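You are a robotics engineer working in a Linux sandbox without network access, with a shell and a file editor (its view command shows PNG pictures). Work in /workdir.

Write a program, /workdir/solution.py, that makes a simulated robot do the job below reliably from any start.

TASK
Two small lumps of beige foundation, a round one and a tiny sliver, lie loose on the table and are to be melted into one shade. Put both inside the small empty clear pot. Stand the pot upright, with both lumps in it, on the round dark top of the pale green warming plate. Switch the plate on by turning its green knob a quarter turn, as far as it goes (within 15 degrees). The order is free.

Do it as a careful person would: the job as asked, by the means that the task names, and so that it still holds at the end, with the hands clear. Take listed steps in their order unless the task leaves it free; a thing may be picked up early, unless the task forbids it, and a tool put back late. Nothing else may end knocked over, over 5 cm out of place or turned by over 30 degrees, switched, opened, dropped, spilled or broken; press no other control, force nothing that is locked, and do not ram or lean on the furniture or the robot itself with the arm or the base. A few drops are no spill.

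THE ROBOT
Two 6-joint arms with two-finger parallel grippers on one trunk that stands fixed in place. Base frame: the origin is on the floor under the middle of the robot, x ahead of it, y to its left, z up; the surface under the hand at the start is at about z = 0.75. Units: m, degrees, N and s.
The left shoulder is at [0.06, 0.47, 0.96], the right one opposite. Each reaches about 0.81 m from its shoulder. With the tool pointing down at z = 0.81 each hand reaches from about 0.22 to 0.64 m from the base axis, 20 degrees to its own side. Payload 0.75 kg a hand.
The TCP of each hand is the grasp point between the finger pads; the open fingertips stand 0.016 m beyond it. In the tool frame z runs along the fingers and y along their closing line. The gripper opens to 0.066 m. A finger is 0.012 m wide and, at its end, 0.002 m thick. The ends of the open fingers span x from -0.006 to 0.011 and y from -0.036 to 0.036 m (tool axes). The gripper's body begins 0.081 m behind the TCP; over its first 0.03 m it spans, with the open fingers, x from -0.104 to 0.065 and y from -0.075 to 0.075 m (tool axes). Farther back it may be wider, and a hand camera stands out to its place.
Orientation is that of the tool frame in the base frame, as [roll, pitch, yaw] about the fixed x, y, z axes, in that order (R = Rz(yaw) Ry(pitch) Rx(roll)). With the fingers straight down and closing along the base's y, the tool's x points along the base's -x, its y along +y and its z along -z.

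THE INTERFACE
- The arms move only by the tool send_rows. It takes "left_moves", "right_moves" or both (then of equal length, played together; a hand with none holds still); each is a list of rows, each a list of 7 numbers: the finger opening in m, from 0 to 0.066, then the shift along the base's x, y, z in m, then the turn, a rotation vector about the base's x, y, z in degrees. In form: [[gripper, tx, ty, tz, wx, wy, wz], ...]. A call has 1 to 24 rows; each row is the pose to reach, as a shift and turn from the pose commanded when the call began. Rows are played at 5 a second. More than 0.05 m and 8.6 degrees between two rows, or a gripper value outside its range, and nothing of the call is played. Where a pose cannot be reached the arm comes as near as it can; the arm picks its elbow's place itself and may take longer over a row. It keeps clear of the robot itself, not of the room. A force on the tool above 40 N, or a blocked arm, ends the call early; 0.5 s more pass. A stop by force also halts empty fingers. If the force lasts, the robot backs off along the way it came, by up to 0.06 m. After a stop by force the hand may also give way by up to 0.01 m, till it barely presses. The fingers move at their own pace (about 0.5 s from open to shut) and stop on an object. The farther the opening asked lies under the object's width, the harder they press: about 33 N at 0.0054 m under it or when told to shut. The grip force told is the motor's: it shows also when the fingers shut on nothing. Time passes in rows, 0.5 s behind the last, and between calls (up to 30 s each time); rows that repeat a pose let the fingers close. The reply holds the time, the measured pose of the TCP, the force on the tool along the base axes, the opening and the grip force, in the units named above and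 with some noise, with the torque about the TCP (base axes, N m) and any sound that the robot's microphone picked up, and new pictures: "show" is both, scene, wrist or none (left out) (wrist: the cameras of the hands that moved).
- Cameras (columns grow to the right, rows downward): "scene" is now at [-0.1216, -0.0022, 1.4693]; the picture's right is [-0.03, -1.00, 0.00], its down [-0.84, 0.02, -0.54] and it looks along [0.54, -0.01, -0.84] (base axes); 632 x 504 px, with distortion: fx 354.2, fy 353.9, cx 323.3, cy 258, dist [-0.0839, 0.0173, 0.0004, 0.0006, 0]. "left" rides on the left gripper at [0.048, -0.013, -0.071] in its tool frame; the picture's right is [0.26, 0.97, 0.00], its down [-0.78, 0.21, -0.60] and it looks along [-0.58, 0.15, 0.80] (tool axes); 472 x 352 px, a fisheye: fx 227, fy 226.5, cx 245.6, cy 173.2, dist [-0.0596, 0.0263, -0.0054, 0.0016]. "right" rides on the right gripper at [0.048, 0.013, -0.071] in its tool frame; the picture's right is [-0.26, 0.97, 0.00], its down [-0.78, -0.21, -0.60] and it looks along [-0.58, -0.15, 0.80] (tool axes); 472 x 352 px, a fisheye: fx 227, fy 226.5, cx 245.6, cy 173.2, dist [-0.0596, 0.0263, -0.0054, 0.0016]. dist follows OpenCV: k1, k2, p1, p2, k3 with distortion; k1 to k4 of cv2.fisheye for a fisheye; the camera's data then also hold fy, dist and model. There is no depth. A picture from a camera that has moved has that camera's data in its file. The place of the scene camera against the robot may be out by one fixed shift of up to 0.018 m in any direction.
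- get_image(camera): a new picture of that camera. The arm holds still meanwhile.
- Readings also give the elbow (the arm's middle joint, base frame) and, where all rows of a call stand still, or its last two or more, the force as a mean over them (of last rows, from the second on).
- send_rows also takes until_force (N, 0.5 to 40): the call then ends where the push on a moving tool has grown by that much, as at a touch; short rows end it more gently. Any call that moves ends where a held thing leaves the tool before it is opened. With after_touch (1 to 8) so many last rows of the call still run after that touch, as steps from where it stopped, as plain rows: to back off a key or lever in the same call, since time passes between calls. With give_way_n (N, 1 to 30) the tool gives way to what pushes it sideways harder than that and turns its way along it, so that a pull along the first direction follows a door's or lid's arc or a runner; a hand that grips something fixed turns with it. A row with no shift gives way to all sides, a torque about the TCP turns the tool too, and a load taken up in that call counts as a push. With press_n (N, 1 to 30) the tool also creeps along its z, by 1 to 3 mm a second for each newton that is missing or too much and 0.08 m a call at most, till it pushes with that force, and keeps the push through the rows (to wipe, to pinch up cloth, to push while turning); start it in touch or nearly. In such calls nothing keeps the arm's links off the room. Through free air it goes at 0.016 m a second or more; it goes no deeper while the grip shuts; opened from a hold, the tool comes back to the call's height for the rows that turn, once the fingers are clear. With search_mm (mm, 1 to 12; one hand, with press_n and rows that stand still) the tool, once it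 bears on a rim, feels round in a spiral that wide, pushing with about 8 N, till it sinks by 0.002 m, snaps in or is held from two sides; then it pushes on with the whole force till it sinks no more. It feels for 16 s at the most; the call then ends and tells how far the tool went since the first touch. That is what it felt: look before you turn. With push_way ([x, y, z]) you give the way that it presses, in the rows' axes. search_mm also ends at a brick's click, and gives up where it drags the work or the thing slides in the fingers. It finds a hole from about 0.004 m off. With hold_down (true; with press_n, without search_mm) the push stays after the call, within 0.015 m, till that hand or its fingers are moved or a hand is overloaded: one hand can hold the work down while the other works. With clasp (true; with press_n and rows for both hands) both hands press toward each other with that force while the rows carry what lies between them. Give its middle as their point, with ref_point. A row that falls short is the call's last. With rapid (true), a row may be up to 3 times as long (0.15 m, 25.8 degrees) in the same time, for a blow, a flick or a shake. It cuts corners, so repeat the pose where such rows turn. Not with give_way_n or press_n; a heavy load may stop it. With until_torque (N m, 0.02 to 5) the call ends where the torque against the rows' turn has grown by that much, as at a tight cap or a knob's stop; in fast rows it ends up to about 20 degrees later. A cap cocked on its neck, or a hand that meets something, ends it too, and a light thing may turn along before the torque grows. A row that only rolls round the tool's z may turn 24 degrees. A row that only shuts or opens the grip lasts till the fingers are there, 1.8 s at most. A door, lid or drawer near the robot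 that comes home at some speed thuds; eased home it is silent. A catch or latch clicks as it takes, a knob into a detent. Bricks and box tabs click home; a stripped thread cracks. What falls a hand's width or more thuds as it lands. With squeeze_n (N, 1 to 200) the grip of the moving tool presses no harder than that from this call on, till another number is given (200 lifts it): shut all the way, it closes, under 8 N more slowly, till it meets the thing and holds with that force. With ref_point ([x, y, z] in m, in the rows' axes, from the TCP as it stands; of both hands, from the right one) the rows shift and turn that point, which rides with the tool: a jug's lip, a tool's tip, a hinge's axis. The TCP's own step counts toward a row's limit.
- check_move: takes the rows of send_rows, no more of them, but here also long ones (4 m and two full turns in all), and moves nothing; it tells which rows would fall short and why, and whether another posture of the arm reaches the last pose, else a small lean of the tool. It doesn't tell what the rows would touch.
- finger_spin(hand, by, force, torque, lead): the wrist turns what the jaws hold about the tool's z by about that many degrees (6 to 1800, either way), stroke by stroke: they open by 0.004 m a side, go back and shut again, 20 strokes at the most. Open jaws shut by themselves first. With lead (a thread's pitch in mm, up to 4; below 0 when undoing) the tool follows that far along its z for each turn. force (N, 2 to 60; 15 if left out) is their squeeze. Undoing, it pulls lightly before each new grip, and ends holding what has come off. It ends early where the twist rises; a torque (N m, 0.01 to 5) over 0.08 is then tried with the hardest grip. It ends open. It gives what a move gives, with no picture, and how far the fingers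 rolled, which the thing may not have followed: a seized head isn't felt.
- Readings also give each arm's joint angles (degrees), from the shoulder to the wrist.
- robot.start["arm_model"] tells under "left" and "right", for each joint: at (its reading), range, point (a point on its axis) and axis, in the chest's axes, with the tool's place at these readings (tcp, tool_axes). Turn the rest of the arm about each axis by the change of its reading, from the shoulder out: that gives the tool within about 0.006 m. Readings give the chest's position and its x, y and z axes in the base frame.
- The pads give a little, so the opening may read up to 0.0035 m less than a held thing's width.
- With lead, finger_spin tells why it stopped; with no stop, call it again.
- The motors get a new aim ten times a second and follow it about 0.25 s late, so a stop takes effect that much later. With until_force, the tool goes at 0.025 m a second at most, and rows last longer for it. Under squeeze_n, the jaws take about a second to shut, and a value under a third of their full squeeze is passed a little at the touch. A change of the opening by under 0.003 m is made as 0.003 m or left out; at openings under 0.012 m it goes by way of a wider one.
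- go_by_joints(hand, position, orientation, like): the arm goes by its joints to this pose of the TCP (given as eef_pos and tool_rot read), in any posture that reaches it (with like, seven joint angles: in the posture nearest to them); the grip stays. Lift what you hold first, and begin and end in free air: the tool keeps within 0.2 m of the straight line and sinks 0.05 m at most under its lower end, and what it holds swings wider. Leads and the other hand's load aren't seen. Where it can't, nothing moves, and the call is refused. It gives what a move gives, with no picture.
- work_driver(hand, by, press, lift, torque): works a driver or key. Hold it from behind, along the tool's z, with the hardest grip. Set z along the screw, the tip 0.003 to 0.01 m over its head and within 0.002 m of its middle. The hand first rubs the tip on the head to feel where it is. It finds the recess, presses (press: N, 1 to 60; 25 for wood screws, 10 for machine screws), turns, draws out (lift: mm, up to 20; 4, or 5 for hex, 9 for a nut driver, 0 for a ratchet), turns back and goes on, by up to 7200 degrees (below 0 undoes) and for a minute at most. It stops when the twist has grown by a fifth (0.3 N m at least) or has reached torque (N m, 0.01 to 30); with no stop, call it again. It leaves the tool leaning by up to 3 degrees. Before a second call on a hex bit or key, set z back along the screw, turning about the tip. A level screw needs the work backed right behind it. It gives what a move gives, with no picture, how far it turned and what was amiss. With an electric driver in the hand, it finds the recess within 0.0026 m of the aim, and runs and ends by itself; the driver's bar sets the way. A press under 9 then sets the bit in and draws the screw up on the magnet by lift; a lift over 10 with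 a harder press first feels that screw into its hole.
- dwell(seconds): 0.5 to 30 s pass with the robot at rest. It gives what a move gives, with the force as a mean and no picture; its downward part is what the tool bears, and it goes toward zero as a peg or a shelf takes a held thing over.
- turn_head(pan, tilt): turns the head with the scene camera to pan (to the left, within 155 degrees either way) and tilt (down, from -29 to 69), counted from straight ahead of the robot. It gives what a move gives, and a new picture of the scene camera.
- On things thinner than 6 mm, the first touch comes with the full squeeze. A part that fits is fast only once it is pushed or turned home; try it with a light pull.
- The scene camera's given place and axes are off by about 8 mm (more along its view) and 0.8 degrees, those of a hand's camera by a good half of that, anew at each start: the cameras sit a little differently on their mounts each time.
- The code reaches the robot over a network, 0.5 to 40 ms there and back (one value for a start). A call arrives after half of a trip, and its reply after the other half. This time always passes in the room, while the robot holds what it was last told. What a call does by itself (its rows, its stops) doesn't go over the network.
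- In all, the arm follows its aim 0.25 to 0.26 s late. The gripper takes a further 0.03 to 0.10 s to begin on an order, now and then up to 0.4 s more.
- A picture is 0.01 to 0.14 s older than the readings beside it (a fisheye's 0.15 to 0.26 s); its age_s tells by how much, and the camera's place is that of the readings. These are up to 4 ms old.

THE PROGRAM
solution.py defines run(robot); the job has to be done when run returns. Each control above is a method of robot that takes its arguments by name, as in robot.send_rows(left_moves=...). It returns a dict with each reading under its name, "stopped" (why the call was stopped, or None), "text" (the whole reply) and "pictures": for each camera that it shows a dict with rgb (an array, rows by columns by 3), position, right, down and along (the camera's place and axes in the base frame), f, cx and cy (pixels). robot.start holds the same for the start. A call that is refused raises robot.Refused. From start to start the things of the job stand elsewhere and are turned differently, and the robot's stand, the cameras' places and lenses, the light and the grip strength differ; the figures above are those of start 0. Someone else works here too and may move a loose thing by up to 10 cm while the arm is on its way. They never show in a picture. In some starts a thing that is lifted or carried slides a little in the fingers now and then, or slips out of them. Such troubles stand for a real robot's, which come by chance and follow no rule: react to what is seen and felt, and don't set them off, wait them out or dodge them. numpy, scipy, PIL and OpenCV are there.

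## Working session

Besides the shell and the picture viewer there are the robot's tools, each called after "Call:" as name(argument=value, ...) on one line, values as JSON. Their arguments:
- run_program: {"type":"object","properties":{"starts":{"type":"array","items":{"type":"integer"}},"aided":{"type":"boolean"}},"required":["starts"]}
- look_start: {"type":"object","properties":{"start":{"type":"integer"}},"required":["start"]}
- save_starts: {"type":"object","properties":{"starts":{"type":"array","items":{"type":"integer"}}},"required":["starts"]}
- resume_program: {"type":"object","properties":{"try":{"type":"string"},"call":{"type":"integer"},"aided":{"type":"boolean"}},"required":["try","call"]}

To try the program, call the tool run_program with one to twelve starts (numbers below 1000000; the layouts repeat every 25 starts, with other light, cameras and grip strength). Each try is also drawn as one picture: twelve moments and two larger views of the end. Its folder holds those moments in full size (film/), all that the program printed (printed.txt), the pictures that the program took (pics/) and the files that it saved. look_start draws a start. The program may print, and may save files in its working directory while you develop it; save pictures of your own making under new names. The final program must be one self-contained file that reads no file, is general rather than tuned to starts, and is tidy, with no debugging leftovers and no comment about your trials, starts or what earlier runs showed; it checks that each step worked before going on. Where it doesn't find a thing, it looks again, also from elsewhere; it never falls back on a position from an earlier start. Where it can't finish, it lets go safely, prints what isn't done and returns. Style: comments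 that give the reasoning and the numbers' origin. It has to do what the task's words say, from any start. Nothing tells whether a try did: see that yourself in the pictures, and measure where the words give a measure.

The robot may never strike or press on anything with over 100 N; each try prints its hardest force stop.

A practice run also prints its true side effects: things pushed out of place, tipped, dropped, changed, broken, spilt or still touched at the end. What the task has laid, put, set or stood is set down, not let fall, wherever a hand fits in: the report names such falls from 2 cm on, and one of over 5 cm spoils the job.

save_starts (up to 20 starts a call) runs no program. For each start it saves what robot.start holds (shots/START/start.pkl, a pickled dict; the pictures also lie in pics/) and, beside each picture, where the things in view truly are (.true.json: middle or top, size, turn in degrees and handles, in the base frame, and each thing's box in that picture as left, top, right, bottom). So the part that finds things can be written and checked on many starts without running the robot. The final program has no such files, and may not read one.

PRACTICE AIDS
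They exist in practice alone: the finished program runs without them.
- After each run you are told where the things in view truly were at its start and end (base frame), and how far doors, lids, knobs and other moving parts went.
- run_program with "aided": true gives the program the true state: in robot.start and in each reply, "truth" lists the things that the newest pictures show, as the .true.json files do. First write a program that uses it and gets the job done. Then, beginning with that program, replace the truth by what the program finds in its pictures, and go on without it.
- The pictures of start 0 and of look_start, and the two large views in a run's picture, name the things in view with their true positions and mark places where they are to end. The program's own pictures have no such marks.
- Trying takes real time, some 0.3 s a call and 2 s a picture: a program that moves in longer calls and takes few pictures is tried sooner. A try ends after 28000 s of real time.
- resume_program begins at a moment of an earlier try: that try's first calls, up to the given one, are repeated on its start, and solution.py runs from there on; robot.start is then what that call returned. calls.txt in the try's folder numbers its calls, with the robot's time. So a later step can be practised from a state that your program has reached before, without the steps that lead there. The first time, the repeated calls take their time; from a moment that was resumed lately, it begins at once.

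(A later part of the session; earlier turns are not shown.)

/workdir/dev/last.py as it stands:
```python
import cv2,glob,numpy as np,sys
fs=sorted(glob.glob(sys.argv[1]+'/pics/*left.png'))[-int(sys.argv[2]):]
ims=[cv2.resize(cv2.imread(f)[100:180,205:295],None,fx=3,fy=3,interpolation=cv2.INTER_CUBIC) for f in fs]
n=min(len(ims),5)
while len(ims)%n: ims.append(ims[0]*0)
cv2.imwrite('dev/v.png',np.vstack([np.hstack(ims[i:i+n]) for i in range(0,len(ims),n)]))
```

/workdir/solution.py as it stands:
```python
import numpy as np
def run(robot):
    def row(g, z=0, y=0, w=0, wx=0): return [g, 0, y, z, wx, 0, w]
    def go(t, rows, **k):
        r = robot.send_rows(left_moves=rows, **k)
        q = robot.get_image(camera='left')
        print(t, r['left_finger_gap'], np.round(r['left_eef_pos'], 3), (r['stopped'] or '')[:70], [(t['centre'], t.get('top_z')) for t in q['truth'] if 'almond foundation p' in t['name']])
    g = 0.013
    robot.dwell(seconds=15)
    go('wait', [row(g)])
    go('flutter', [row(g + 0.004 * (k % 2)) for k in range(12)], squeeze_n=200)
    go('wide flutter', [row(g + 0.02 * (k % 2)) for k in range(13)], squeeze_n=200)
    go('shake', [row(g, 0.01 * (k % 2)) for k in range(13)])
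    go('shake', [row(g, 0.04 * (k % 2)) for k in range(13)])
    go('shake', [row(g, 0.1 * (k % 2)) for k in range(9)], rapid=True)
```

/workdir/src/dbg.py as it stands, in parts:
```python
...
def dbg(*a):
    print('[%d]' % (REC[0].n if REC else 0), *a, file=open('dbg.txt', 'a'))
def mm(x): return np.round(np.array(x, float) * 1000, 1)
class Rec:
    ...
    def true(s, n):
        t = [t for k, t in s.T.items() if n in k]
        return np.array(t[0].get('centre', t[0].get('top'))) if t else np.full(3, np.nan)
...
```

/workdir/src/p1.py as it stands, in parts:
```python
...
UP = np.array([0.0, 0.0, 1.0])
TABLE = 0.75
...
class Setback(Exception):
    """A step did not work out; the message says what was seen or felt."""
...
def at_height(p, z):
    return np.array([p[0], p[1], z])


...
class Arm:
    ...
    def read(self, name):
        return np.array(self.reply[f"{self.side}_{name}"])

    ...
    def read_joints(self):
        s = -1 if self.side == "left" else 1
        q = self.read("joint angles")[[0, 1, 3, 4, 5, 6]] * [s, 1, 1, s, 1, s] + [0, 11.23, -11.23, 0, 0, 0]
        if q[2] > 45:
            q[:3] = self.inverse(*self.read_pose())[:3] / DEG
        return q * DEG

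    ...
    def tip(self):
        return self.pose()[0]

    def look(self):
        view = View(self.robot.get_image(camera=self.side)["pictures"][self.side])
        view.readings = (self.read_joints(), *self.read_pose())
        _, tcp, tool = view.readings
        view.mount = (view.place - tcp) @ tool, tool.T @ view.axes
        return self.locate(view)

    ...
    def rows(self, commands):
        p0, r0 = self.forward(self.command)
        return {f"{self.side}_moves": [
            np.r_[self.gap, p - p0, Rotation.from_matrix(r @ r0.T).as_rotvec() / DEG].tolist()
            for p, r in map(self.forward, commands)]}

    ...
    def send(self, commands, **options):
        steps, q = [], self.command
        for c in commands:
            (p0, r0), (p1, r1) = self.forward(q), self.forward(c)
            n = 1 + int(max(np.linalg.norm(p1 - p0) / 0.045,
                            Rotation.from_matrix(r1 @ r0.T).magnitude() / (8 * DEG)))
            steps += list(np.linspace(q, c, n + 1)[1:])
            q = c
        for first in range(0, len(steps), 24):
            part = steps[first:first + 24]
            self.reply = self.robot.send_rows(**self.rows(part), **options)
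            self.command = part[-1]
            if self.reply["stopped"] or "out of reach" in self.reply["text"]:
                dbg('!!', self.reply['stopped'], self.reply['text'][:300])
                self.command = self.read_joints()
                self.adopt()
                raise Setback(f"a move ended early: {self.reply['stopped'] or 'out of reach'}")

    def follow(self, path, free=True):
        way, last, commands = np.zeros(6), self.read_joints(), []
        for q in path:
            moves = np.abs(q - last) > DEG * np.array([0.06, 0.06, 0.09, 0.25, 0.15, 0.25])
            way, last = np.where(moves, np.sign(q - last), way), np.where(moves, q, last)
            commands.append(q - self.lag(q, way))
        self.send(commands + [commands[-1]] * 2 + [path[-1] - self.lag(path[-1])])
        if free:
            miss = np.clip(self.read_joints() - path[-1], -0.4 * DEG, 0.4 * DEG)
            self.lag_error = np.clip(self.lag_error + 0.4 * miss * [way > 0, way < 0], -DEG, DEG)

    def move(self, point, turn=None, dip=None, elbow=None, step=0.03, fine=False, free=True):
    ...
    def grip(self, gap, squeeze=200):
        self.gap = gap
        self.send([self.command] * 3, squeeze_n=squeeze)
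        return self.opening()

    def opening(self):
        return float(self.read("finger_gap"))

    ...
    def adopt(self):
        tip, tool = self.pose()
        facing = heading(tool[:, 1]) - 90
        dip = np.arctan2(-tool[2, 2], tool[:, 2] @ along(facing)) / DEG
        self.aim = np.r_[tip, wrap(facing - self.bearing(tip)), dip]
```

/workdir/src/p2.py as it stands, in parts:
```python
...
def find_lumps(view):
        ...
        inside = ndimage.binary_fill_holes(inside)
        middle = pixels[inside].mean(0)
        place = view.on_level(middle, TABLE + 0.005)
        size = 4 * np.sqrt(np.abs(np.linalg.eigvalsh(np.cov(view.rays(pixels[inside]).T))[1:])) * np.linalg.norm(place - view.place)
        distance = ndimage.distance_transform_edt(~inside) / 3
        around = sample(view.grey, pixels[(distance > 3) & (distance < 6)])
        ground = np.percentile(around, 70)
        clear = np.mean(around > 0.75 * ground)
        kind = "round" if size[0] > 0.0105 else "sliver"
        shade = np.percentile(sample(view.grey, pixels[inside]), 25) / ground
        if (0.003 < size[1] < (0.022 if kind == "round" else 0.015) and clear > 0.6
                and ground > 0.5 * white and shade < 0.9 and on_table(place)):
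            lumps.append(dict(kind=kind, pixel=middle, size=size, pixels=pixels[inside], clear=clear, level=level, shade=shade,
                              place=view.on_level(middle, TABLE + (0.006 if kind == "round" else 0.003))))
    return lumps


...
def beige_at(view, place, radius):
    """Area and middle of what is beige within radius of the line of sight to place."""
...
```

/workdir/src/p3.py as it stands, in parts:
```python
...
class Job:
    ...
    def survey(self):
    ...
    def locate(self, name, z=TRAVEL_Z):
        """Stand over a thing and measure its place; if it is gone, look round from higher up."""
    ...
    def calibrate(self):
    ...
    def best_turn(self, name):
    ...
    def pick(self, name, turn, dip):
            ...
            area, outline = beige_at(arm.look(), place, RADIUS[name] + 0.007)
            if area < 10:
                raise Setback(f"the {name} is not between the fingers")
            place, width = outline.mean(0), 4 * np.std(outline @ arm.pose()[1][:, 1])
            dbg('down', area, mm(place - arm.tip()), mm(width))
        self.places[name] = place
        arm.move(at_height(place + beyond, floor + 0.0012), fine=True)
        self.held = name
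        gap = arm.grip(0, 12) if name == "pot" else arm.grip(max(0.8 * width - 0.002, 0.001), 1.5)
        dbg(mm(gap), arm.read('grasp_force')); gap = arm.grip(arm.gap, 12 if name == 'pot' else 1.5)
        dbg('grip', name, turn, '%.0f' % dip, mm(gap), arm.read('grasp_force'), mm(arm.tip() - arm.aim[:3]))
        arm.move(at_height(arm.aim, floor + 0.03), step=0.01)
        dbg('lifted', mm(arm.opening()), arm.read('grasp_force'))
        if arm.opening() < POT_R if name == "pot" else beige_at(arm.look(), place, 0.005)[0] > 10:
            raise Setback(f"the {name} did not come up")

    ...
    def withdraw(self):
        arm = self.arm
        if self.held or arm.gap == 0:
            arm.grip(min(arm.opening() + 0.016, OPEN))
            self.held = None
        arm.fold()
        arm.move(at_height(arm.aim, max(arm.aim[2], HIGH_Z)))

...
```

Call:
resume_program(try="016_start0", call=108, aided=true)

```text
start 0: the program ran to its end; ended at 202 s after 13 calls; force stops 0; side effects: piece is still touched; picture: runs/018_start0/film.png
truly, at the start (base frame, m): almond foundation piece middle [0.269, 0.1, 0.753]; sample pot middle [0.365, 0.198, 0.758], turned -40.0 degrees; sand foundation piece middle [0.289, 0.02, 0.756]; warming plate top [0.769, 0.229, 0.774], turned -108.0 degrees; warming plate knob middle [0.698, 0.218, 0.779], turned to 0.0 degrees (shut 0.0, open 90.0); green cosmetic spatula middle [0.489, -0.067, 0.756], turned 6.0 degrees; foundation brush middle [0.435, 0.203, 0.757], turned 88.0 degrees; small lip brush middle [0.465, 0.191, 0.754], turned 93.0 degrees; metal tamper middle [0.525, 0.12, 0.775], turned -90.0 degrees; brush cup middle [0.75, 0.38, 0.795], turned -90.0 degrees
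truly, at the end (base frame, m): almond foundation piece middle [0.276, 0.094, 0.784]; sample pot middle [0.365, 0.198, 0.758], turned -40.0 degrees; sand foundation piece middle [0.289, 0.02, 0.756]; warming plate top [0.768, 0.225, 0.774], turned -110.0 degrees; warming plate knob middle [0.697, 0.217, 0.779], turned to 90.0 degrees (shut 0.0, open 90.0); foundation brush middle [0.435, 0.203, 0.757], turned 88.0 degrees; small lip brush middle [0.465, 0.191, 0.754], turned 93.0 degrees; metal tamper middle [0.525, 0.12, 0.775], turned -90.0 degrees; green cosmetic spatula middle [0.489, -0.067, 0.756], turned 6.0 degrees; palette lid middle [0.64, -0.1, 0.762], turned to -0.0 degrees (shut 0.0, open 175.0); black makeup palette middle [0.64, -0.1, 0.756], turned -89.0 degrees; sand cream pan middle [0.662, -0.073, 0.756], turned -90.0 degrees; cocoa foundation stick middle [0.63, -0.456, 0.784], turned 90.0 degrees; chestnut foundation stick middle [0.627, -0.415, 0.784], turned 90.0 degrees; amber foundation stick middle [0.623, -0.379, 0.784], turned 90.0 degrees
truly, parts that move: warming plate knob turns from 0 (shut) to 90 (open) degrees: 0 at the start, 0 to 90 on the way, 90 at the end; palette lid turns from 0 (shut) to 175 (open) degrees: -0 at the start, -0 to -0 on the way, -0 at the end
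wait 0.0131 [0.271 0.097 0.79 ]  [([0.274, 0.099, 0.778], 0.781)]
flutter 0.0171 [0.271 0.097 0.79 ]  [([0.276, 0.099, 0.778], 0.781)]
wide flutter 0.0131 [0.271 0.097 0.79 ]  [([0.274, 0.099, 0.778], 0.781)]
shake 0.0131 [0.271 0.096 0.79 ]  [([0.275, 0.099, 0.778], 0.782)]
shake 0.0131 [0.274 0.093 0.795]  [([0.276, 0.095, 0.783], 0.786)]
shake 0.0131 [0.272 0.092 0.797]  [([0.276, 0.094, 0.784], 0.788)]
```

```bash
cd /workdir && cat > src/exp.py <<'E'


def run(robot):
    job = Job(robot)
    job.survey(); job.calibrate(); arm = job.arm
    def tr(t):
        robot.T.pop('almond foundation piece', None); arm.look()
        dbg(t, mm(arm.tip()), mm(arm.opening()), 'slv', mm(robot.true('almond foundation p')), 'rnd', mm(robot.true('sand foundation p')), robot.T.get('almond foundation piece', {}).get('corners'))
    job.locate("sliver"); job.locate("round")
    job.pick("round", *job.best_turn("round"))
    s = job.places["sliver"]
    arm.move(at_height(s, TABLE + 0.02), step=0.02, fine=True); tr('over')
    for h in (0.0055, 0.004, 0.0025):
        arm.move(at_height(s, TABLE + h), step=0.004, fine=True, free=False); tr('down')
        arm.move(at_height(s, TABLE + 0.025), step=0.004); tr('up')
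        arm.move(at_height(s, TABLE + 0.025) + [0, 0.03, 0], step=0.01); tr('aside')
        if not robot.true('almond foundation p')[2] < 0.758: break
        arm.move(at_height(s, TABLE + 0.02), step=0.02, fine=True)
    arm.move(at_height(arm.aim, TABLE + 0.012), step=0.004)
    arm.grip(0.022); tr('open')
    arm.move(at_height(arm.aim, TABLE + 0.03), step=0.01); arm.grip(0.04); tr('end')
E
cat src/p1.py src/p2.py src/p3.py src/exp.py src/dbg.py > solution.py
```

```text
(no output)
```

Call:
run_program(starts=[0], aided=true)

```text
start 0: the program ran to its end; ended at 96 s after 69 calls; force stops 0; side effects: none; picture: runs/019_start0/film.png
truly, at the start (base frame, m): almond foundation piece middle [0.269, 0.1, 0.753]; sample pot middle [0.365, 0.198, 0.758], turned -40.0 degrees; sand foundation piece middle [0.289, 0.02, 0.756]; warming plate top [0.769, 0.229, 0.774], turned -108.0 degrees; warming plate knob middle [0.698, 0.218, 0.779], turned to 0.0 degrees (shut 0.0, open 90.0); green cosmetic spatula middle [0.489, -0.067, 0.756], turned 6.0 degrees; foundation brush middle [0.435, 0.203, 0.757], turned 88.0 degrees; small lip brush middle [0.465, 0.191, 0.754], turned 93.0 degrees; metal tamper middle [0.525, 0.12, 0.775], turned -90.0 degrees; brush cup middle [0.75, 0.38, 0.795], turned -90.0 degrees
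truly, at the end (base frame, m): almond foundation piece middle [0.269, 0.101, 0.753]; sample pot middle [0.365, 0.198, 0.758], turned -40.0 degrees; sand foundation piece middle [0.27, 0.127, 0.756]; warming plate top [0.769, 0.229, 0.774], turned -108.0 degrees; warming plate knob middle [0.698, 0.218, 0.779], turned to 0.0 degrees (shut 0.0, open 90.0); foundation brush middle [0.435, 0.203, 0.757], turned 88.0 degrees; small lip brush middle [0.465, 0.191, 0.754], turned 93.0 degrees; metal tamper middle [0.525, 0.12, 0.775], turned -90.0 degrees; green cosmetic spatula middle [0.489, -0.067, 0.756], turned 6.0 degrees; chestnut foundation middle [0.627, -0.415, 0.797], slid to -0.0 (shut 0.0, open 0.015); palette lid middle [0.64, -0.1, 0.762], turned to -0.0 degrees (shut 0.0, open 175.0); black makeup palette middle [0.64, -0.1, 0.756], turned -89.0 degrees; sand cream pan middle [0.662, -0.073, 0.756], turned -90.0 degrees; cocoa foundation stick middle [0.63, -0.456, 0.784], turned 90.0 degrees; chestnut foundation stick middle [0.627, -0.415, 0.784], turned 90.0 degrees; amber foundation stick middle [0.623, -0.379, 0.784], turned 90.0 degrees
truly, parts that move: warming plate knob turns from 0 (shut) to 90 (open) degrees: 0 at the start, 0 to 0 on the way, 0 at the end; chestnut foundation slides from 0 (shut) to 15 (open) mm: -0 at the start, -0 to -0 on the way, -0 at the end; amber foundation slides from 0 (shut) to 15 (open) mm: -0 at the start, -0 to -0 on the way, -0 at the end; palette lid turns from 0 (shut) to 175 (open) degrees: -0 at the start, -0 to -0 on the way, -0 at the end; sand foundation slides from 0 (shut) to 15 (open) mm: -0 at the start, -0 to -0 on the way, -0 at the end; sand stick twist base turns from 0 (shut) to 900 (open) degrees: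 -0 at the start, -0 to -0 on the way, -0 at the end
```

```bash
cd /workdir && d=$(ls -d runs/* | tail -1); tail -18 $d/dbg.txt | cut -c1-250; python3 dev/last.py $d 10
```

```text
[23] offsets [ -0.87   0.43  -1.58  -0.99   0.17  -0.53  -3.75 -10.75] [-0.56  0.41 -0.25 -0.56  0.72  0.29  0.16 -0.08 -0.74  0.23  0.26 -0.3  -0.63  0.36]
[25] survey 0 {'pot': [368.0, 198.0, 750.0], 'sliver': [271.0, 99.0, 753.0], 'round': [291.0, 18.0, 756.0], 'plate': [[776.0, 228.0, 774.0], [705.0, 216.0, 772.0]]}
[25] shift [-2.9 -3.7  0. ] true [-1.1 -5.5  0. ]
[27] survey 0 {'pot': [364.0, 194.0, 750.0], 'sliver': [269.0, 96.0, 753.0], 'round': [288.0, 14.0, 756.0], 'plate': [[772.0, 224.0, 774.0], [701.0, 212.0, 772.0]]}
[29] sliver [268.8  95.2 753. ] [3.8 8.9] 1.00 178
[31] round [287.6  14.1 756. ] [14.7 16. ] 1.00 178
[36] round [287.9  15.4 756. ] [15.4 16.9] 1.00 178
[47] touch [754.7 754.2 752.7 752.7 752.7 752.7]
[49] down 222.5 [-0.7  0.2  5.9] 16.2
[52] 14.4 1.6
[53] grip round 0 90 14.4 1.0 [ 0.5 -0.2 -0.3]
[54] lifted 14.4 0.8
[57] over [269.3  94.3 770.5] 14.4 slv [269. 100. 753.] rnd [270.  97. 776.] [[0.274, 0.101, 0.751], [0.265, 0.101, 0.753], [0.265, 0.101, 0.753], [0.274, 0.101, 0.751]]
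[59] down [268.6  95.4 755.7] 14.4 slv [nan nan nan] rnd [269.  98. 761.] None
[61] up [268.8  94.7 775.5] 14.4 slv [269. 101. 753.] rnd [270.  97. 781.] [[0.274, 0.102, 0.755], [0.266, 0.103, 0.754], [0.266, 0.1, 0.752], [0.274, 0.101, 0.751]]
[63] aside [268.7 125.1 774.3] 14.4 slv [nan nan nan] rnd [269. 128. 780.] None
[66] open [269.6 124.3 762.7] 22.4 slv [nan nan nan] rnd [270. 127. 756.] None
[69] end [268.3 125.7 779.6] 40.3 slv [269. 101. 753.] rnd [270. 127. 756.] [[0.274, 0.102, 0.755], [0.266, 0.103, 0.754], [0.266, 0.1, 0.752], [0.274, 0.101, 0.751]]
```

View /workdir/dev/v.png

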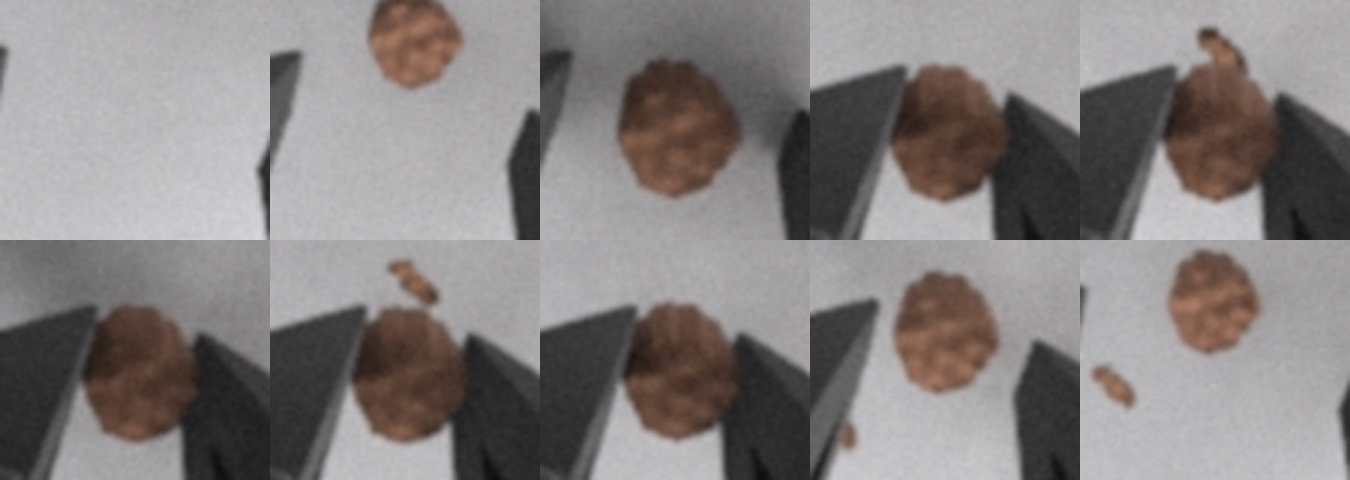

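```bash
cd /workdir && python3 - <<'E'
s=open('src/exp.py').read()
a=s.index("    for h in"); b=s.index("    arm.move(at_height(arm.aim, TABLE + 0.012)")
s=s[:a]+'''    for h in (0.0045, 0.003, 0.001):
        s = arm.tip() + robot.true('almond foundation p') - robot.true('sand foundation p')
        arm.move(at_height(s, TABLE + 0.01), step=0.004, fine=True)
        arm.move(at_height(s, TABLE + h), step=0.004, fine=True, free=False); tr('down')
        arm.move(at_height(s, TABLE + 0.025), step=0.004); tr('up')
        if not robot.true('almond foundation p')[2] < 0.758: break
'''+s[b:]
open('src/exp.py','w').write(s)
E
cat src/p1.py src/p2.py src/p3.py src/exp.py src/dbg.py > solution.py
```

```text
(no output)
```

Call:
run_program(starts=[0], aided=true)

```text
start 0: the program crashed; ended at 106 s after 74 calls; force stops 0; side effects: piece is still touched; picture: runs/020_start0/film.png
truly, at the start (base frame, m): almond foundation piece middle [0.269, 0.1, 0.753]; sample pot middle [0.365, 0.198, 0.758], turned -40.0 degrees; sand foundation piece middle [0.289, 0.02, 0.756]; warming plate top [0.769, 0.229, 0.774], turned -108.0 degrees; warming plate knob middle [0.698, 0.218, 0.779], turned to 0.0 degrees (shut 0.0, open 90.0); green cosmetic spatula middle [0.489, -0.067, 0.756], turned 6.0 degrees; foundation brush middle [0.435, 0.203, 0.757], turned 88.0 degrees; small lip brush middle [0.465, 0.191, 0.754], turned 93.0 degrees; metal tamper middle [0.525, 0.12, 0.775], turned -90.0 degrees; brush cup middle [0.75, 0.38, 0.795], turned -90.0 degrees
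truly, at the end (base frame, m): sample pot middle [0.365, 0.198, 0.758], turned -40.0 degrees; sand foundation piece middle [0.269, 0.102, 0.78]; warming plate top [0.769, 0.229, 0.774], turned -108.0 degrees; warming plate knob middle [0.698, 0.218, 0.779], turned to 0.0 degrees (shut 0.0, open 90.0); foundation brush middle [0.435, 0.203, 0.757], turned 88.0 degrees; small lip brush middle [0.465, 0.191, 0.754], turned 93.0 degrees; metal tamper middle [0.525, 0.12, 0.775], turned -90.0 degrees; green cosmetic spatula middle [0.489, -0.067, 0.756], turned 6.0 degrees; palette lid middle [0.64, -0.1, 0.762], turned to -0.0 degrees (shut 0.0, open 175.0); black makeup palette middle [0.64, -0.1, 0.756], turned -89.0 degrees; sand cream pan middle [0.662, -0.073, 0.756], turned -90.0 degrees; chestnut foundation middle [0.627, -0.415, 0.797], slid to -0.0 (shut 0.0, open 0.015); cocoa foundation stick middle [0.63, -0.456, 0.784], turned 90.0 degrees; chestnut foundation stick middle [0.627, -0.415, 0.784], turned 90.0 degrees; amber foundation stick middle [0.623, -0.379, 0.784], turned 90.0 degrees; toffee foundation stick middle [0.617, -0.344, 0.784], turned 90.0 degrees
truly, parts that move: warming plate knob turns from 0 (shut) to 90 (open) degrees: 0 at the start, 0 to 0 on the way, 0 at the end; chestnut foundation slides from 0 (shut) to 15 (open) mm: -0 at the start, -0 to -0 on the way, -0 at the end; amber foundation slides from 0 (shut) to 15 (open) mm: -0 at the start, -0 to -0 on the way, -0 at the end; palette lid turns from 0 (shut) to 175 (open) degrees: -0 at the start, -0 to -0 on the way, -0 at the end; sand foundation slides from 0 (shut) to 15 (open) mm: -0 at the start, -0 to -0 on the way, -0 at the end; sand stick twist base turns from 0 (shut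) to 900 (open) degrees: -0 at the start, -0 to -0 on the way, -0 at the end
Traceback (most recent call last):
  File "solution.py", line 1066, in run
    try: _run(rb)
         ~~~~^^^^
  File "solution.py", line 1030, in run
    arm.move(at_height(s, TABLE + 0.025), step=0.004); tr('up')
    ~~~~~~~~^^^^^^^^^^^^^^^^^^^^^^^^^^^^^^^^^^^^^^^^^
  File "solution.py", line 254, in move
    self.follow([self.joints(a) for a in aims], free)
    ~~~~~~~~~~~^^^^^^^^^^^^^^^^^^^^^^^^^^^^^^^^^^^^^^
  File "solution.py", line 242, in follow
    self.send(commands + [commands[-1]] * 2 + [path[-1] - self.lag(path[-1])])
    ~~~~~~~~~^^^^^^^^^^^^^^^^^^^^^^^^^^^^^^^^^^^^^^^^^^^^^^^^^^^^^^^^^^^^^^^^^
  File "solution.py", line 234, in send
    raise Setback(f"a move ended early: {self.reply['stopped'] or 'out of reach'}")
<run_path>.Setback: a move ended early: stopped in row 9 (left hand): the held thing left the tool; the commanded pose is now the measured one
```

```bash
cd /workdir && d=$(ls -d runs/* | tail -1); tail -10 $d/dbg.txt | cut -c1-250; python3 dev/last.py $d 10
```

```text
[74] !! stopped in row 9 (left hand): the held thing left the tool; the commanded pose is now the measured one clock: 106.1
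left_eef_pos: [0.2723, 0.1007, 0.7882]
left_tool_rot: [178.8, -1.4, 118.7]
left_contact_force: [-0.4, 0.5, 0.1]
left_moment: [-0.09, -0.09, 0.0]
left_finger_gap: 0.011
left_grasp_force: 2.5
left_joint angles: [60.7, 31.1, 0.0, 100.3, -1.6, 50.0, 0.4]
left_elbow: [0.1611, 0.291, 1.186]
r
```

View /workdir/dev/v.png

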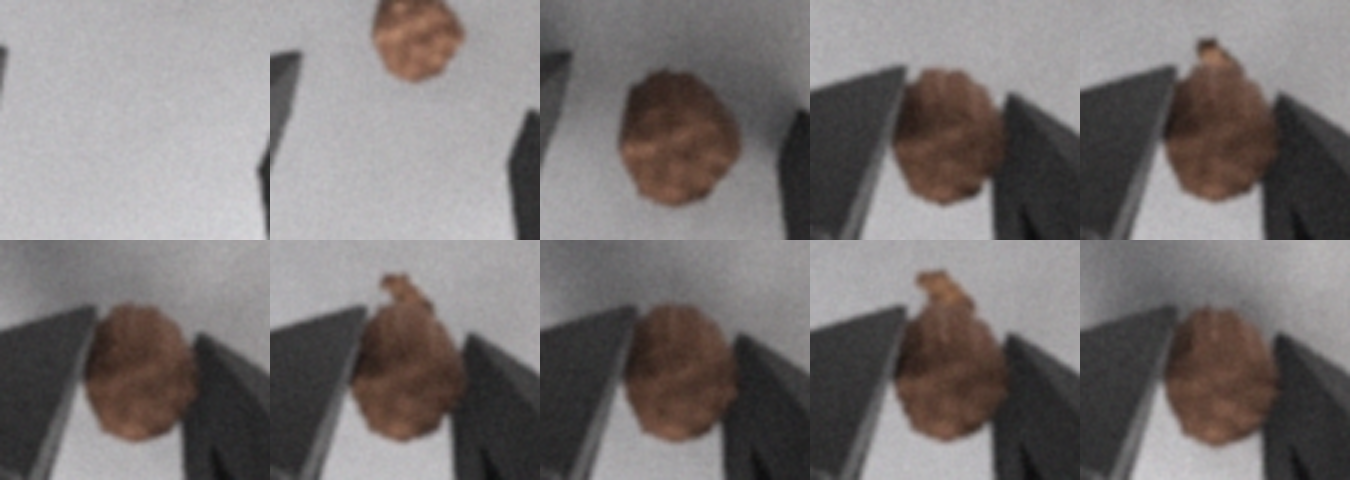

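```bash
cd /workdir && python3 - <<'E'
s=open('src/p1.py').read()
a=s.index("        for first in range(0, len(steps), 24):"); b=s.index("    def follow(")
s=s[:a]+'''        while steps:
            part, steps = steps[:24], steps[24:]
            self.reply = self.robot.send_rows(**self.rows(part), **options)
            self.command = part[-1]
            stop = self.reply["stopped"] or ("out of reach" if "out of reach" in self.reply["text"] else None)
            if stop:
                dbg('!!', stop, mm(self.opening()), self.read('grasp_force'), self.read('contact_force'))
                self.command = self.read_joints()
                if "left the tool" not in stop:
                    self.adopt()
                    raise Setback(f"a move ended early: {stop}")
                reached = np.argmin(np.abs(part - self.command).sum(1))
                return self.send(part[reached:] + steps, **options)

'''+s[b:]
open('src/p1.py','w').write(s)
s=open('src/p2.py').read()
s=s.replace('kind = "round" if size[0] > 0.0105','kind = "round" if size[0] > 0.0115').replace('0.022 if kind == "round" else 0.015','0.022 if kind == "round" else 0.018')
open('src/p2.py','w').write(s)
s=open('src/p3.py').read()
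s=s.replace('''arm.grip(max(0.8 * width - 0.002, 0.001), 1.5)
        dbg(mm(gap), arm.read('grasp_force')); gap = arm.grip(arm.gap, 12 if name == 'pot' else 1.5)
''','''arm.grip(0.7 * width if name == "round" else 0.0015, 1.5)
''')
open('src/p3.py','w').write(s)
E
cat > src/exp.py <<'E'


def run(robot):
    job = Job(robot)
    job.survey(); job.calibrate(); arm = job.arm
    def tr(t):
        robot.T.pop('almond foundation piece', None); v = arm.look()
        p = robot.true('almond foundation p')
        dbg('TR', t, mm(arm.opening()), 'slv-tip', mm(p - arm.tip()), 'z %.0f' % (p[2] * 1000), 'beige', beige_at(v, arm.tip() + 0.003 * UP, 0.009)[0])
        return p
    home = job.places["sliver"]
    for k in range(7):
        try:
            arm.grip(0.05)
            job.locate("sliver")
            job.pick("sliver", *job.best_turn("sliver"))
            arm.move(at_height(home, TABLE + 0.011), step=0.02); tr('held')
            for i in range(4):
                arm.grip(0.008); tr('open')
                arm.move(at_height(home, TABLE + 0.04), step=0.02)
                if not tr('up')[2] > 0.76: break
                arm.grip(0.0015, 1.5); arm.move(at_height(home, TABLE + 0.011), step=0.02); tr('again')
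        except Setback as e:
            dbg('TR SETBACK', e); job.withdraw()
E
cat src/p1.py src/p2.py src/p3.py src/exp.py src/dbg.py > solution.py
```

```text
(no output)
```

Call:
run_program(starts=[0,10,24], aided=true)

```text
start 0: the program ran to its end; ended at 271 s after 213 calls; force stops 0; side effects: none; picture: runs/021_start0/film.png
truly, at the start (base frame, m): almond foundation piece middle [0.269, 0.1, 0.753]; sample pot middle [0.365, 0.198, 0.758], turned -40.0 degrees; sand foundation piece middle [0.289, 0.02, 0.756]; warming plate top [0.769, 0.229, 0.774], turned -108.0 degrees; warming plate knob middle [0.698, 0.218, 0.779], turned to 0.0 degrees (shut 0.0, open 90.0); green cosmetic spatula middle [0.489, -0.067, 0.756], turned 6.0 degrees; foundation brush middle [0.435, 0.203, 0.757], turned 88.0 degrees; small lip brush middle [0.465, 0.191, 0.754], turned 93.0 degrees; metal tamper middle [0.525, 0.12, 0.775], turned -90.0 degrees; brush cup middle [0.75, 0.38, 0.795], turned -90.0 degrees
truly, at the end (base frame, m): almond foundation piece middle [0.267, 0.099, 0.752]; sample pot middle [0.365, 0.198, 0.758], turned -40.0 degrees; sand foundation piece middle [0.289, 0.02, 0.756]; warming plate top [0.769, 0.229, 0.774], turned -108.0 degrees; warming plate knob middle [0.698, 0.218, 0.779], turned to 0.0 degrees (shut 0.0, open 90.0); foundation brush middle [0.435, 0.203, 0.757], turned 88.0 degrees; small lip brush middle [0.465, 0.191, 0.754], turned 93.0 degrees; metal tamper middle [0.525, 0.12, 0.775], turned -90.0 degrees; green cosmetic spatula middle [0.489, -0.067, 0.756], turned 6.0 degrees; palette lid middle [0.64, -0.1, 0.762], turned to -0.0 degrees (shut 0.0, open 175.0); black makeup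 palette middle [0.64, -0.1, 0.756], turned -89.0 degrees; chestnut foundation middle [0.627, -0.415, 0.797], slid to -0.0 (shut 0.0, open 0.015); sand cream pan middle [0.662, -0.073, 0.756], turned -90.0 degrees; cocoa foundation stick middle [0.63, -0.456, 0.784], turned 90.0 degrees; chestnut foundation stick middle [0.627, -0.415, 0.784], turned 90.0 degrees; amber foundation stick middle [0.623, -0.379, 0.784], turned 90.0 degrees
truly, parts that move: warming plate knob turns from 0 (shut) to 90 (open) degrees: 0 at the start, 0 to 0 on the way, 0 at the end; chestnut foundation slides from 0 (shut) to 15 (open) mm: -0 at the start, -0 to -0 on the way, -0 at the end; amber foundation slides from 0 (shut) to 15 (open) mm: -0 at the start, -0 to -0 on the way, -0 at the end; palette lid turns from 0 (shut) to 175 (open) degrees: -0 at the start, -0 to -0 on the way, -0 at the end; sand foundation slides from 0 (shut) to 15 (open) mm: -0 at the start, -0 to -0 on the way, -0 at the end

start 10: the program ran to its end; ended at 242 s after 188 calls; force stops 0; side effects: none; picture: runs/021_start10/film.png
truly, at the start (base frame, m): almond foundation piece middle [0.269, 0.05, 0.753]; sample pot middle [0.451, -0.031, 0.758], turned 126.0 degrees; sand foundation piece middle [0.288, -0.03, 0.756]; warming plate top [0.769, 0.179, 0.774], turned -160.0 degrees; warming plate knob middle [0.717, 0.228, 0.779], turned to 0.0 degrees (shut 0.0, open 90.0); green cosmetic spatula middle [0.489, -0.117, 0.756], turned 6.0 degrees; sand foundation middle [0.613, -0.278, 0.797], slid to -0.0 (shut 0.0, open 0.015); metal tamper middle [0.525, 0.07, 0.775], turned -90.0 degrees; sand foundation stick middle [0.613, -0.278, 0.784], turned 90.0 degrees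; white work board middle [0.57, -0.295, 0.751], turned -88.0 degrees; palette lid middle [0.64, -0.15, 0.762], turned to -0.0 degrees (shut 0.0, open 175.0); black makeup palette middle [0.64, -0.15, 0.756], turned -89.0 degrees; foundation brush middle [0.435, 0.153, 0.757], turned 88.0 degrees; sand cream pan middle [0.662, -0.123, 0.756], turned -90.0 degrees; small lip brush middle [0.466, 0.14, 0.754], turned 93.0 degrees; almond foundation stick middle [0.616, -0.32, 0.784], turned 90.0 degrees
truly, at the end (base frame, m): almond foundation piece middle [0.274, 0.044, 0.751]; sample pot middle [0.451, -0.031, 0.758], turned 126.0 degrees; sand foundation piece middle [0.288, -0.03, 0.756]; warming plate top [0.769, 0.179, 0.774], turned -160.0 degrees; foundation brush middle [0.435, 0.153, 0.757], turned 88.0 degrees; small lip brush middle [0.466, 0.14, 0.754], turned 93.0 degrees; metal tamper middle [0.525, 0.07, 0.775], turned -90.0 degrees; green cosmetic spatula middle [0.489, -0.117, 0.756], turned 6.0 degrees; amber foundation stick middle [0.622, -0.429, 0.784], turned 90.0 degrees; palette lid middle [0.64, -0.15, 0.762], turned to -0.0 degrees (shut 0.0, open 175.0); toffee foundation stick middle [0.617, -0.394, 0.784], turned 90.0 degrees; chestnut foundation stick middle [0.626, -0.465, 0.784], turned 90.0 degrees; sand cream pan middle [0.662, -0.123, 0.756], turned -90.0 degrees; black makeup palette middle [0.64, -0.15, 0.756], turned -89.0 degrees; cocoa foundation stick middle [0.63, -0.506, 0.784], turned 90.0 degrees; honey foundation stick middle [0.62, -0.36, 0.784], turned 90.0 degrees
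truly, parts that move: warming plate knob turns from 0 (shut) to 90 (open) degrees: 0 at the start, 0 to 0 on the way, 0 at the end; sand foundation slides from 0 (shut) to 15 (open) mm: -0 at the start, -0 to -0 on the way, -0 at the end; palette lid turns from 0 (shut) to 175 (open) degrees: -0 at the start, -0 to -0 on the way, -0 at the end; sand stick twist base turns from 0 (shut) to 900 (open) degrees: -0 at the start, -0 to -0 on the way, -0 at the end; amber foundation slides from 0 (shut) to 15 (open) mm: -0 at the start, -0 to -0 on the way, -0 at the end; honey foundation slides from 0 (shut) to 15 (open) mm: -0 at the start, -0 to -0 on the way, -0 at the end

start 24: the program ran to its end; ended at 255 s after 199 calls; force stops 0; side effects: none; picture: runs/021_start24/film.png
truly, at the start (base frame, m): almond foundation piece middle [0.269, 0.15, 0.753]; sample pot middle [0.444, 0.078, 0.758], turned 174.0 degrees; sand foundation piece middle [0.289, 0.07, 0.756]; warming plate top [0.769, 0.279, 0.774], turned -166.0 degrees; warming plate knob middle [0.722, 0.334, 0.779], turned to 0.0 degrees (shut 0.0, open 90.0); foundation brush middle [0.435, 0.253, 0.757], turned 88.0 degrees; small lip brush middle [0.465, 0.241, 0.754], turned 93.0 degrees; metal tamper middle [0.525, 0.17, 0.775], turned -90.0 degrees; green cosmetic spatula middle [0.489, -0.017, 0.756], turned 6.0 degrees; brush cup middle [0.75, 0.43, 0.795], turned -90.0 degrees; warming plate middle [0.765, 0.292, 0.762], turned -166.0 degrees
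truly, at the end (base frame, m): almond foundation piece middle [0.26, 0.149, 0.752]; sample pot middle [0.444, 0.078, 0.758], turned 174.0 degrees; sand foundation piece middle [0.289, 0.07, 0.756]; warming plate top [0.769, 0.279, 0.774], turned -166.0 degrees; warming plate knob middle [0.722, 0.334, 0.779], turned to 0.0 degrees (shut 0.0, open 90.0); foundation brush middle [0.435, 0.253, 0.757], turned 88.0 degrees; small lip brush middle [0.465, 0.241, 0.754], turned 93.0 degrees; metal tamper middle [0.525, 0.17, 0.775], turned -90.0 degrees; green cosmetic spatula middle [0.489, -0.017, 0.756], turned 6.0 degrees; palette lid middle [0.64, -0.05, 0.762], turned to -0.0 degrees (shut 0.0, open 175.0); black makeup palette middle [0.64, -0.05, 0.756], turned -89.0 degrees; sand cream pan middle [0.662, -0.023, 0.756], turned -90.0 degrees; black hand towel middle [0.582, -0.618, 0.757], its own corners [[0.452, -0.454, 0.755], [0.453, -0.761, 0.755], [0.461, -0.757, 0.76], [0.463, -0.452, 0.76]], 53% lying open; cocoa foundation stick middle [0.63, -0.406, 0.784], turned 90.0 degrees
truly, parts that move: warming plate knob turns from 0 (shut) to 90 (open) degrees: 0 at the start, 0 to 0 on the way, 0 at the end; palette lid turns from 0 (shut) to 175 (open) degrees: -0 at the start, -0 to -0 on the way, -0 at the end; sand foundation slides from 0 (shut) to 15 (open) mm: -0 at the start, -0 to -0 on the way, -0 at the end; sand stick twist base turns from 0 (shut) to 900 (open) degrees: -0 at the start, -0 to -0 on the way, -0 at the end
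```

```bash
cd /workdir && for d in $(ls -d runs/* | tail -3); do echo $d; grep -E "TR|grip|!!" $d/dbg.txt | cut -c1-130; done
```

```text
runs/021_start0
[48] grip sliver 60 90 1.6 3.0 [ 0.3 -0.   0. ]
[52] TR held 1.4 slv-tip [1.4 3.2 1.3] z 762 beige 8.25
[54] TR open 7.0 slv-tip [ 0.3  7.2 -9.7] z 751 beige 40.75
[56] TR up 7.0 slv-tip [  1.7   6.6 -37.4] z 751 beige 0.0
[76] grip sliver 70 90 1.9 0.5 [0.3 0.1 0.1]
[80] TR held 1.8 slv-tip [ 3.8  3.7 -0.4] z 761 beige 5.25
[82] TR open 7.7 slv-tip [-2.3 -0.3 -5.4] z 756 beige 16.0
[84] TR up 7.7 slv-tip [-4.  -3.3 -6.3] z 785 beige 11.5
[87] TR again 1.9 slv-tip [ -7.4 -21.   -9.2] z 752 beige 0.0
[89] TR open 8.0 slv-tip [ -7.4 -21.   -9.2] z 752 beige 0.0
[91] TR up 8.0 slv-tip [ -6.8 -20.7 -38.2] z 752 beige 0.0
[114] grip sliver -10 90 1.4 1.2 [0.2 0.2 0.5]
[118] TR held 1.3 slv-tip [nan nan nan] z nan beige 10.0
[120] TR open 8.6 slv-tip [10.5  6.6 -6.1] z 755 beige 1.0
[122] TR up 8.6 slv-tip [ -5.8  17.9 -37.6] z 752 beige 0.0
[147] grip sliver -80 90 1.1 0.0 [ 0.2 -0.2  0.5]
[151] TR held 1.1 slv-tip [ 1.6  1.2 -0.4] z 761 beige 16.75
[153] TR open 8.2 slv-tip [ 4.6 -1.6 -0.5] z 761 beige 31.5
[155] TR up 8.2 slv-tip [ 4.4 -1.9 -0.6] z 790 beige 29.25
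[158] TR again 0.5 slv-tip [ 2.3  1.3 -0.9] z 760 beige 13.25
[160] TR open 9.0 slv-tip [ 4.3 -1.8 -0.9] z 760 beige 24.25
[162] TR up 9.0 slv-tip [ 4.8 -2.  -0.3] z 791 beige 29.75
[165] TR again 1.9 slv-tip [-6.7 14.3 -8.9] z 752 beige 0.0
[167] TR open 7.8 slv-tip [-6.7 14.3 -9.9] z 751 beige 0.0
[169] TR up 7.8 slv-tip [ -6.7  14.8 -39. ] z 751 beige 0.0
[173] TR SETBACK the sliver is not where it was
[183] TR SETBACK the sliver is not where it was
[205] grip sliver -90 90 1.4 2.6 [ 1.1  0.4 -0.2]
[209] TR held 1.3 slv-tip [-0.9  2.  -0.1] z 760 beige 12.25
[211] TR open 8.6 slv-tip [-0.9  0.1 -8. ] z 752 beige 45.5
[213] TR up 8.6 slv-tip [ -1.8   2.  -37.9] z 752 beige 0.0
runs/021_start10
[47] grip sliver 60 90 1.5 2.8 [ 0.8  0.1 -0. ]
[51] TR held 1.5 slv-tip [5.2 4.6 1.8] z 763 beige 13.75
[53] TR open 7.0 slv-tip [  8.3 -10.4 -10.1] z 751 beige 0.0
[55] TR up 7.0 slv-tip [  8.4 -10.1 -39.2] z 751 beige 0.0
[83] grip sliver -40 90 2.0 0.2 [-0.1 -1.7  0.4]
[87] TR held 2.0 slv-tip [ 5.1  4.1 -0.7] z 759 beige 26.5
[89] TR open 8.0 slv-tip [ 8.3  3.1 -0.6] z 759 beige 58.0
[91] TR up 8.0 slv-tip [ 8.5  3.3 -1.2] z 788 beige 58.75
[94] TR again 2.0 slv-tip [ 4.   4.9 -0.8] z 762 beige 30.0
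[96] TR open 8.0 slv-tip [ 2.6  5.4 -0.7] z 762 beige 61.5
[98] TR up 8.0 slv-tip [ 2.7  6.  -0.6] z 789 beige 59.0
[101] TR again 2.0 slv-tip [ 3.6  5.2 -1.1] z 760 beige 33.25
[103] TR open 8.0 slv-tip [ 0.6  6.4 -1. ] z 760 beige 51.5
[105] TR up 8.0 slv-tip [ 0.5  5.9 -1.5] z 788 beige 47.0
[108] TR again 2.0 slv-tip [18.8 16.8 -8.6] z 752 beige 0.0
[110] TR open 8.0 slv-tip [19.2 15.9 -8. ] z 752 beige 0.0
[112] TR up 8.0 slv-tip [ 19.6  15.5 -38.9] z 752 beige 0.0
[134] grip sliver -80 90 1.8 1.0 [ 0.2 -0.1  0.5]
[138] TR held 1.8 slv-tip [3.  2.9 1.8] z 763 beige 21.0
[140] TR open 7.5 slv-tip [ 3.8  2.1 -1.3] z 760 beige 25.25
[142] TR up 7.5 slv-tip [ 5.3  2.8 -1.7] z 788 beige 33.25
[145] TR again 0.0 slv-tip [ 5.3  3.4 -3.5] z 757 beige 19.75
[147] TR open 8.0 slv-tip [11.4 -1.3 -9.7] z 751 beige 49.0
[149] TR up 8.0 slv-tip [ 11.2  -0.9 -39.3] z 751 beige 0.0
[153] TR SETBACK the sliver is not where it was
[165] TR SETBACK the sliver is not where it was
[176] TR SETBACK the sliver is not where it was
[187] TR SETBACK the sliver is not where it was
runs/021_start24
[50] grip sliver 50 90 1.6 3.1 [ 0.6 -0.5 -0.3]
[54] TR held 1.6 slv-tip [-8.1  3.1  1.6] z 763 beige 20.75
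[56] TR open 8.0 slv-tip [  2.3   5.5 -10.5] z 751 beige 61.5
[58] TR up 8.0 slv-tip [  3.4   4.6 -39.3] z 751 beige 31.25
[79] !! stopped in row 3 (left hand): the held thing left the tool; the commanded pose is now the measured one 1.2 0.6 [-1.1  0.6 
[80] grip sliver -90 90 1.2 0.7 [ 0.1 -0.7 -0.2]
[84] TR held 1.2 slv-tip [nan nan nan] z nan beige 4.75
[86] TR open 8.3 slv-tip [nan nan nan] z nan beige 0.0
[88] TR up 8.3 slv-tip [nan nan nan] z nan beige 0.0
[118] grip sliver -60 90 1.8 0.3 [1.2 0.9 0.3]
[122] TR held 1.8 slv-tip [-8.5 -0.3 -0.2] z 760 beige 26.5
[124] TR open 7.6 slv-tip [-11.    0.1  -8.1] z 752 beige 47.75
[126] TR up 7.6 slv-tip [-12.    1.6 -39.2] z 752 beige 0.5
[130] TR SETBACK the sliver is not where it was
[144] TR SETBACK the sliver is not where it was
[157] TR SETBACK the sliver is not where it was
[191] grip sliver -80 90 1.4 2.9 [2.  1.3 0.4]
[195] TR held 1.4 slv-tip [-8.7  0.7  0.6] z 761 beige 17.75
[197] TR open 8.5 slv-tip [-19.5  -0.1  -8.5] z 752 beige 42.75
[199] TR up 8.5 slv-tip [-19.2   3.2 -40.6] z 752 beige 0.0
```

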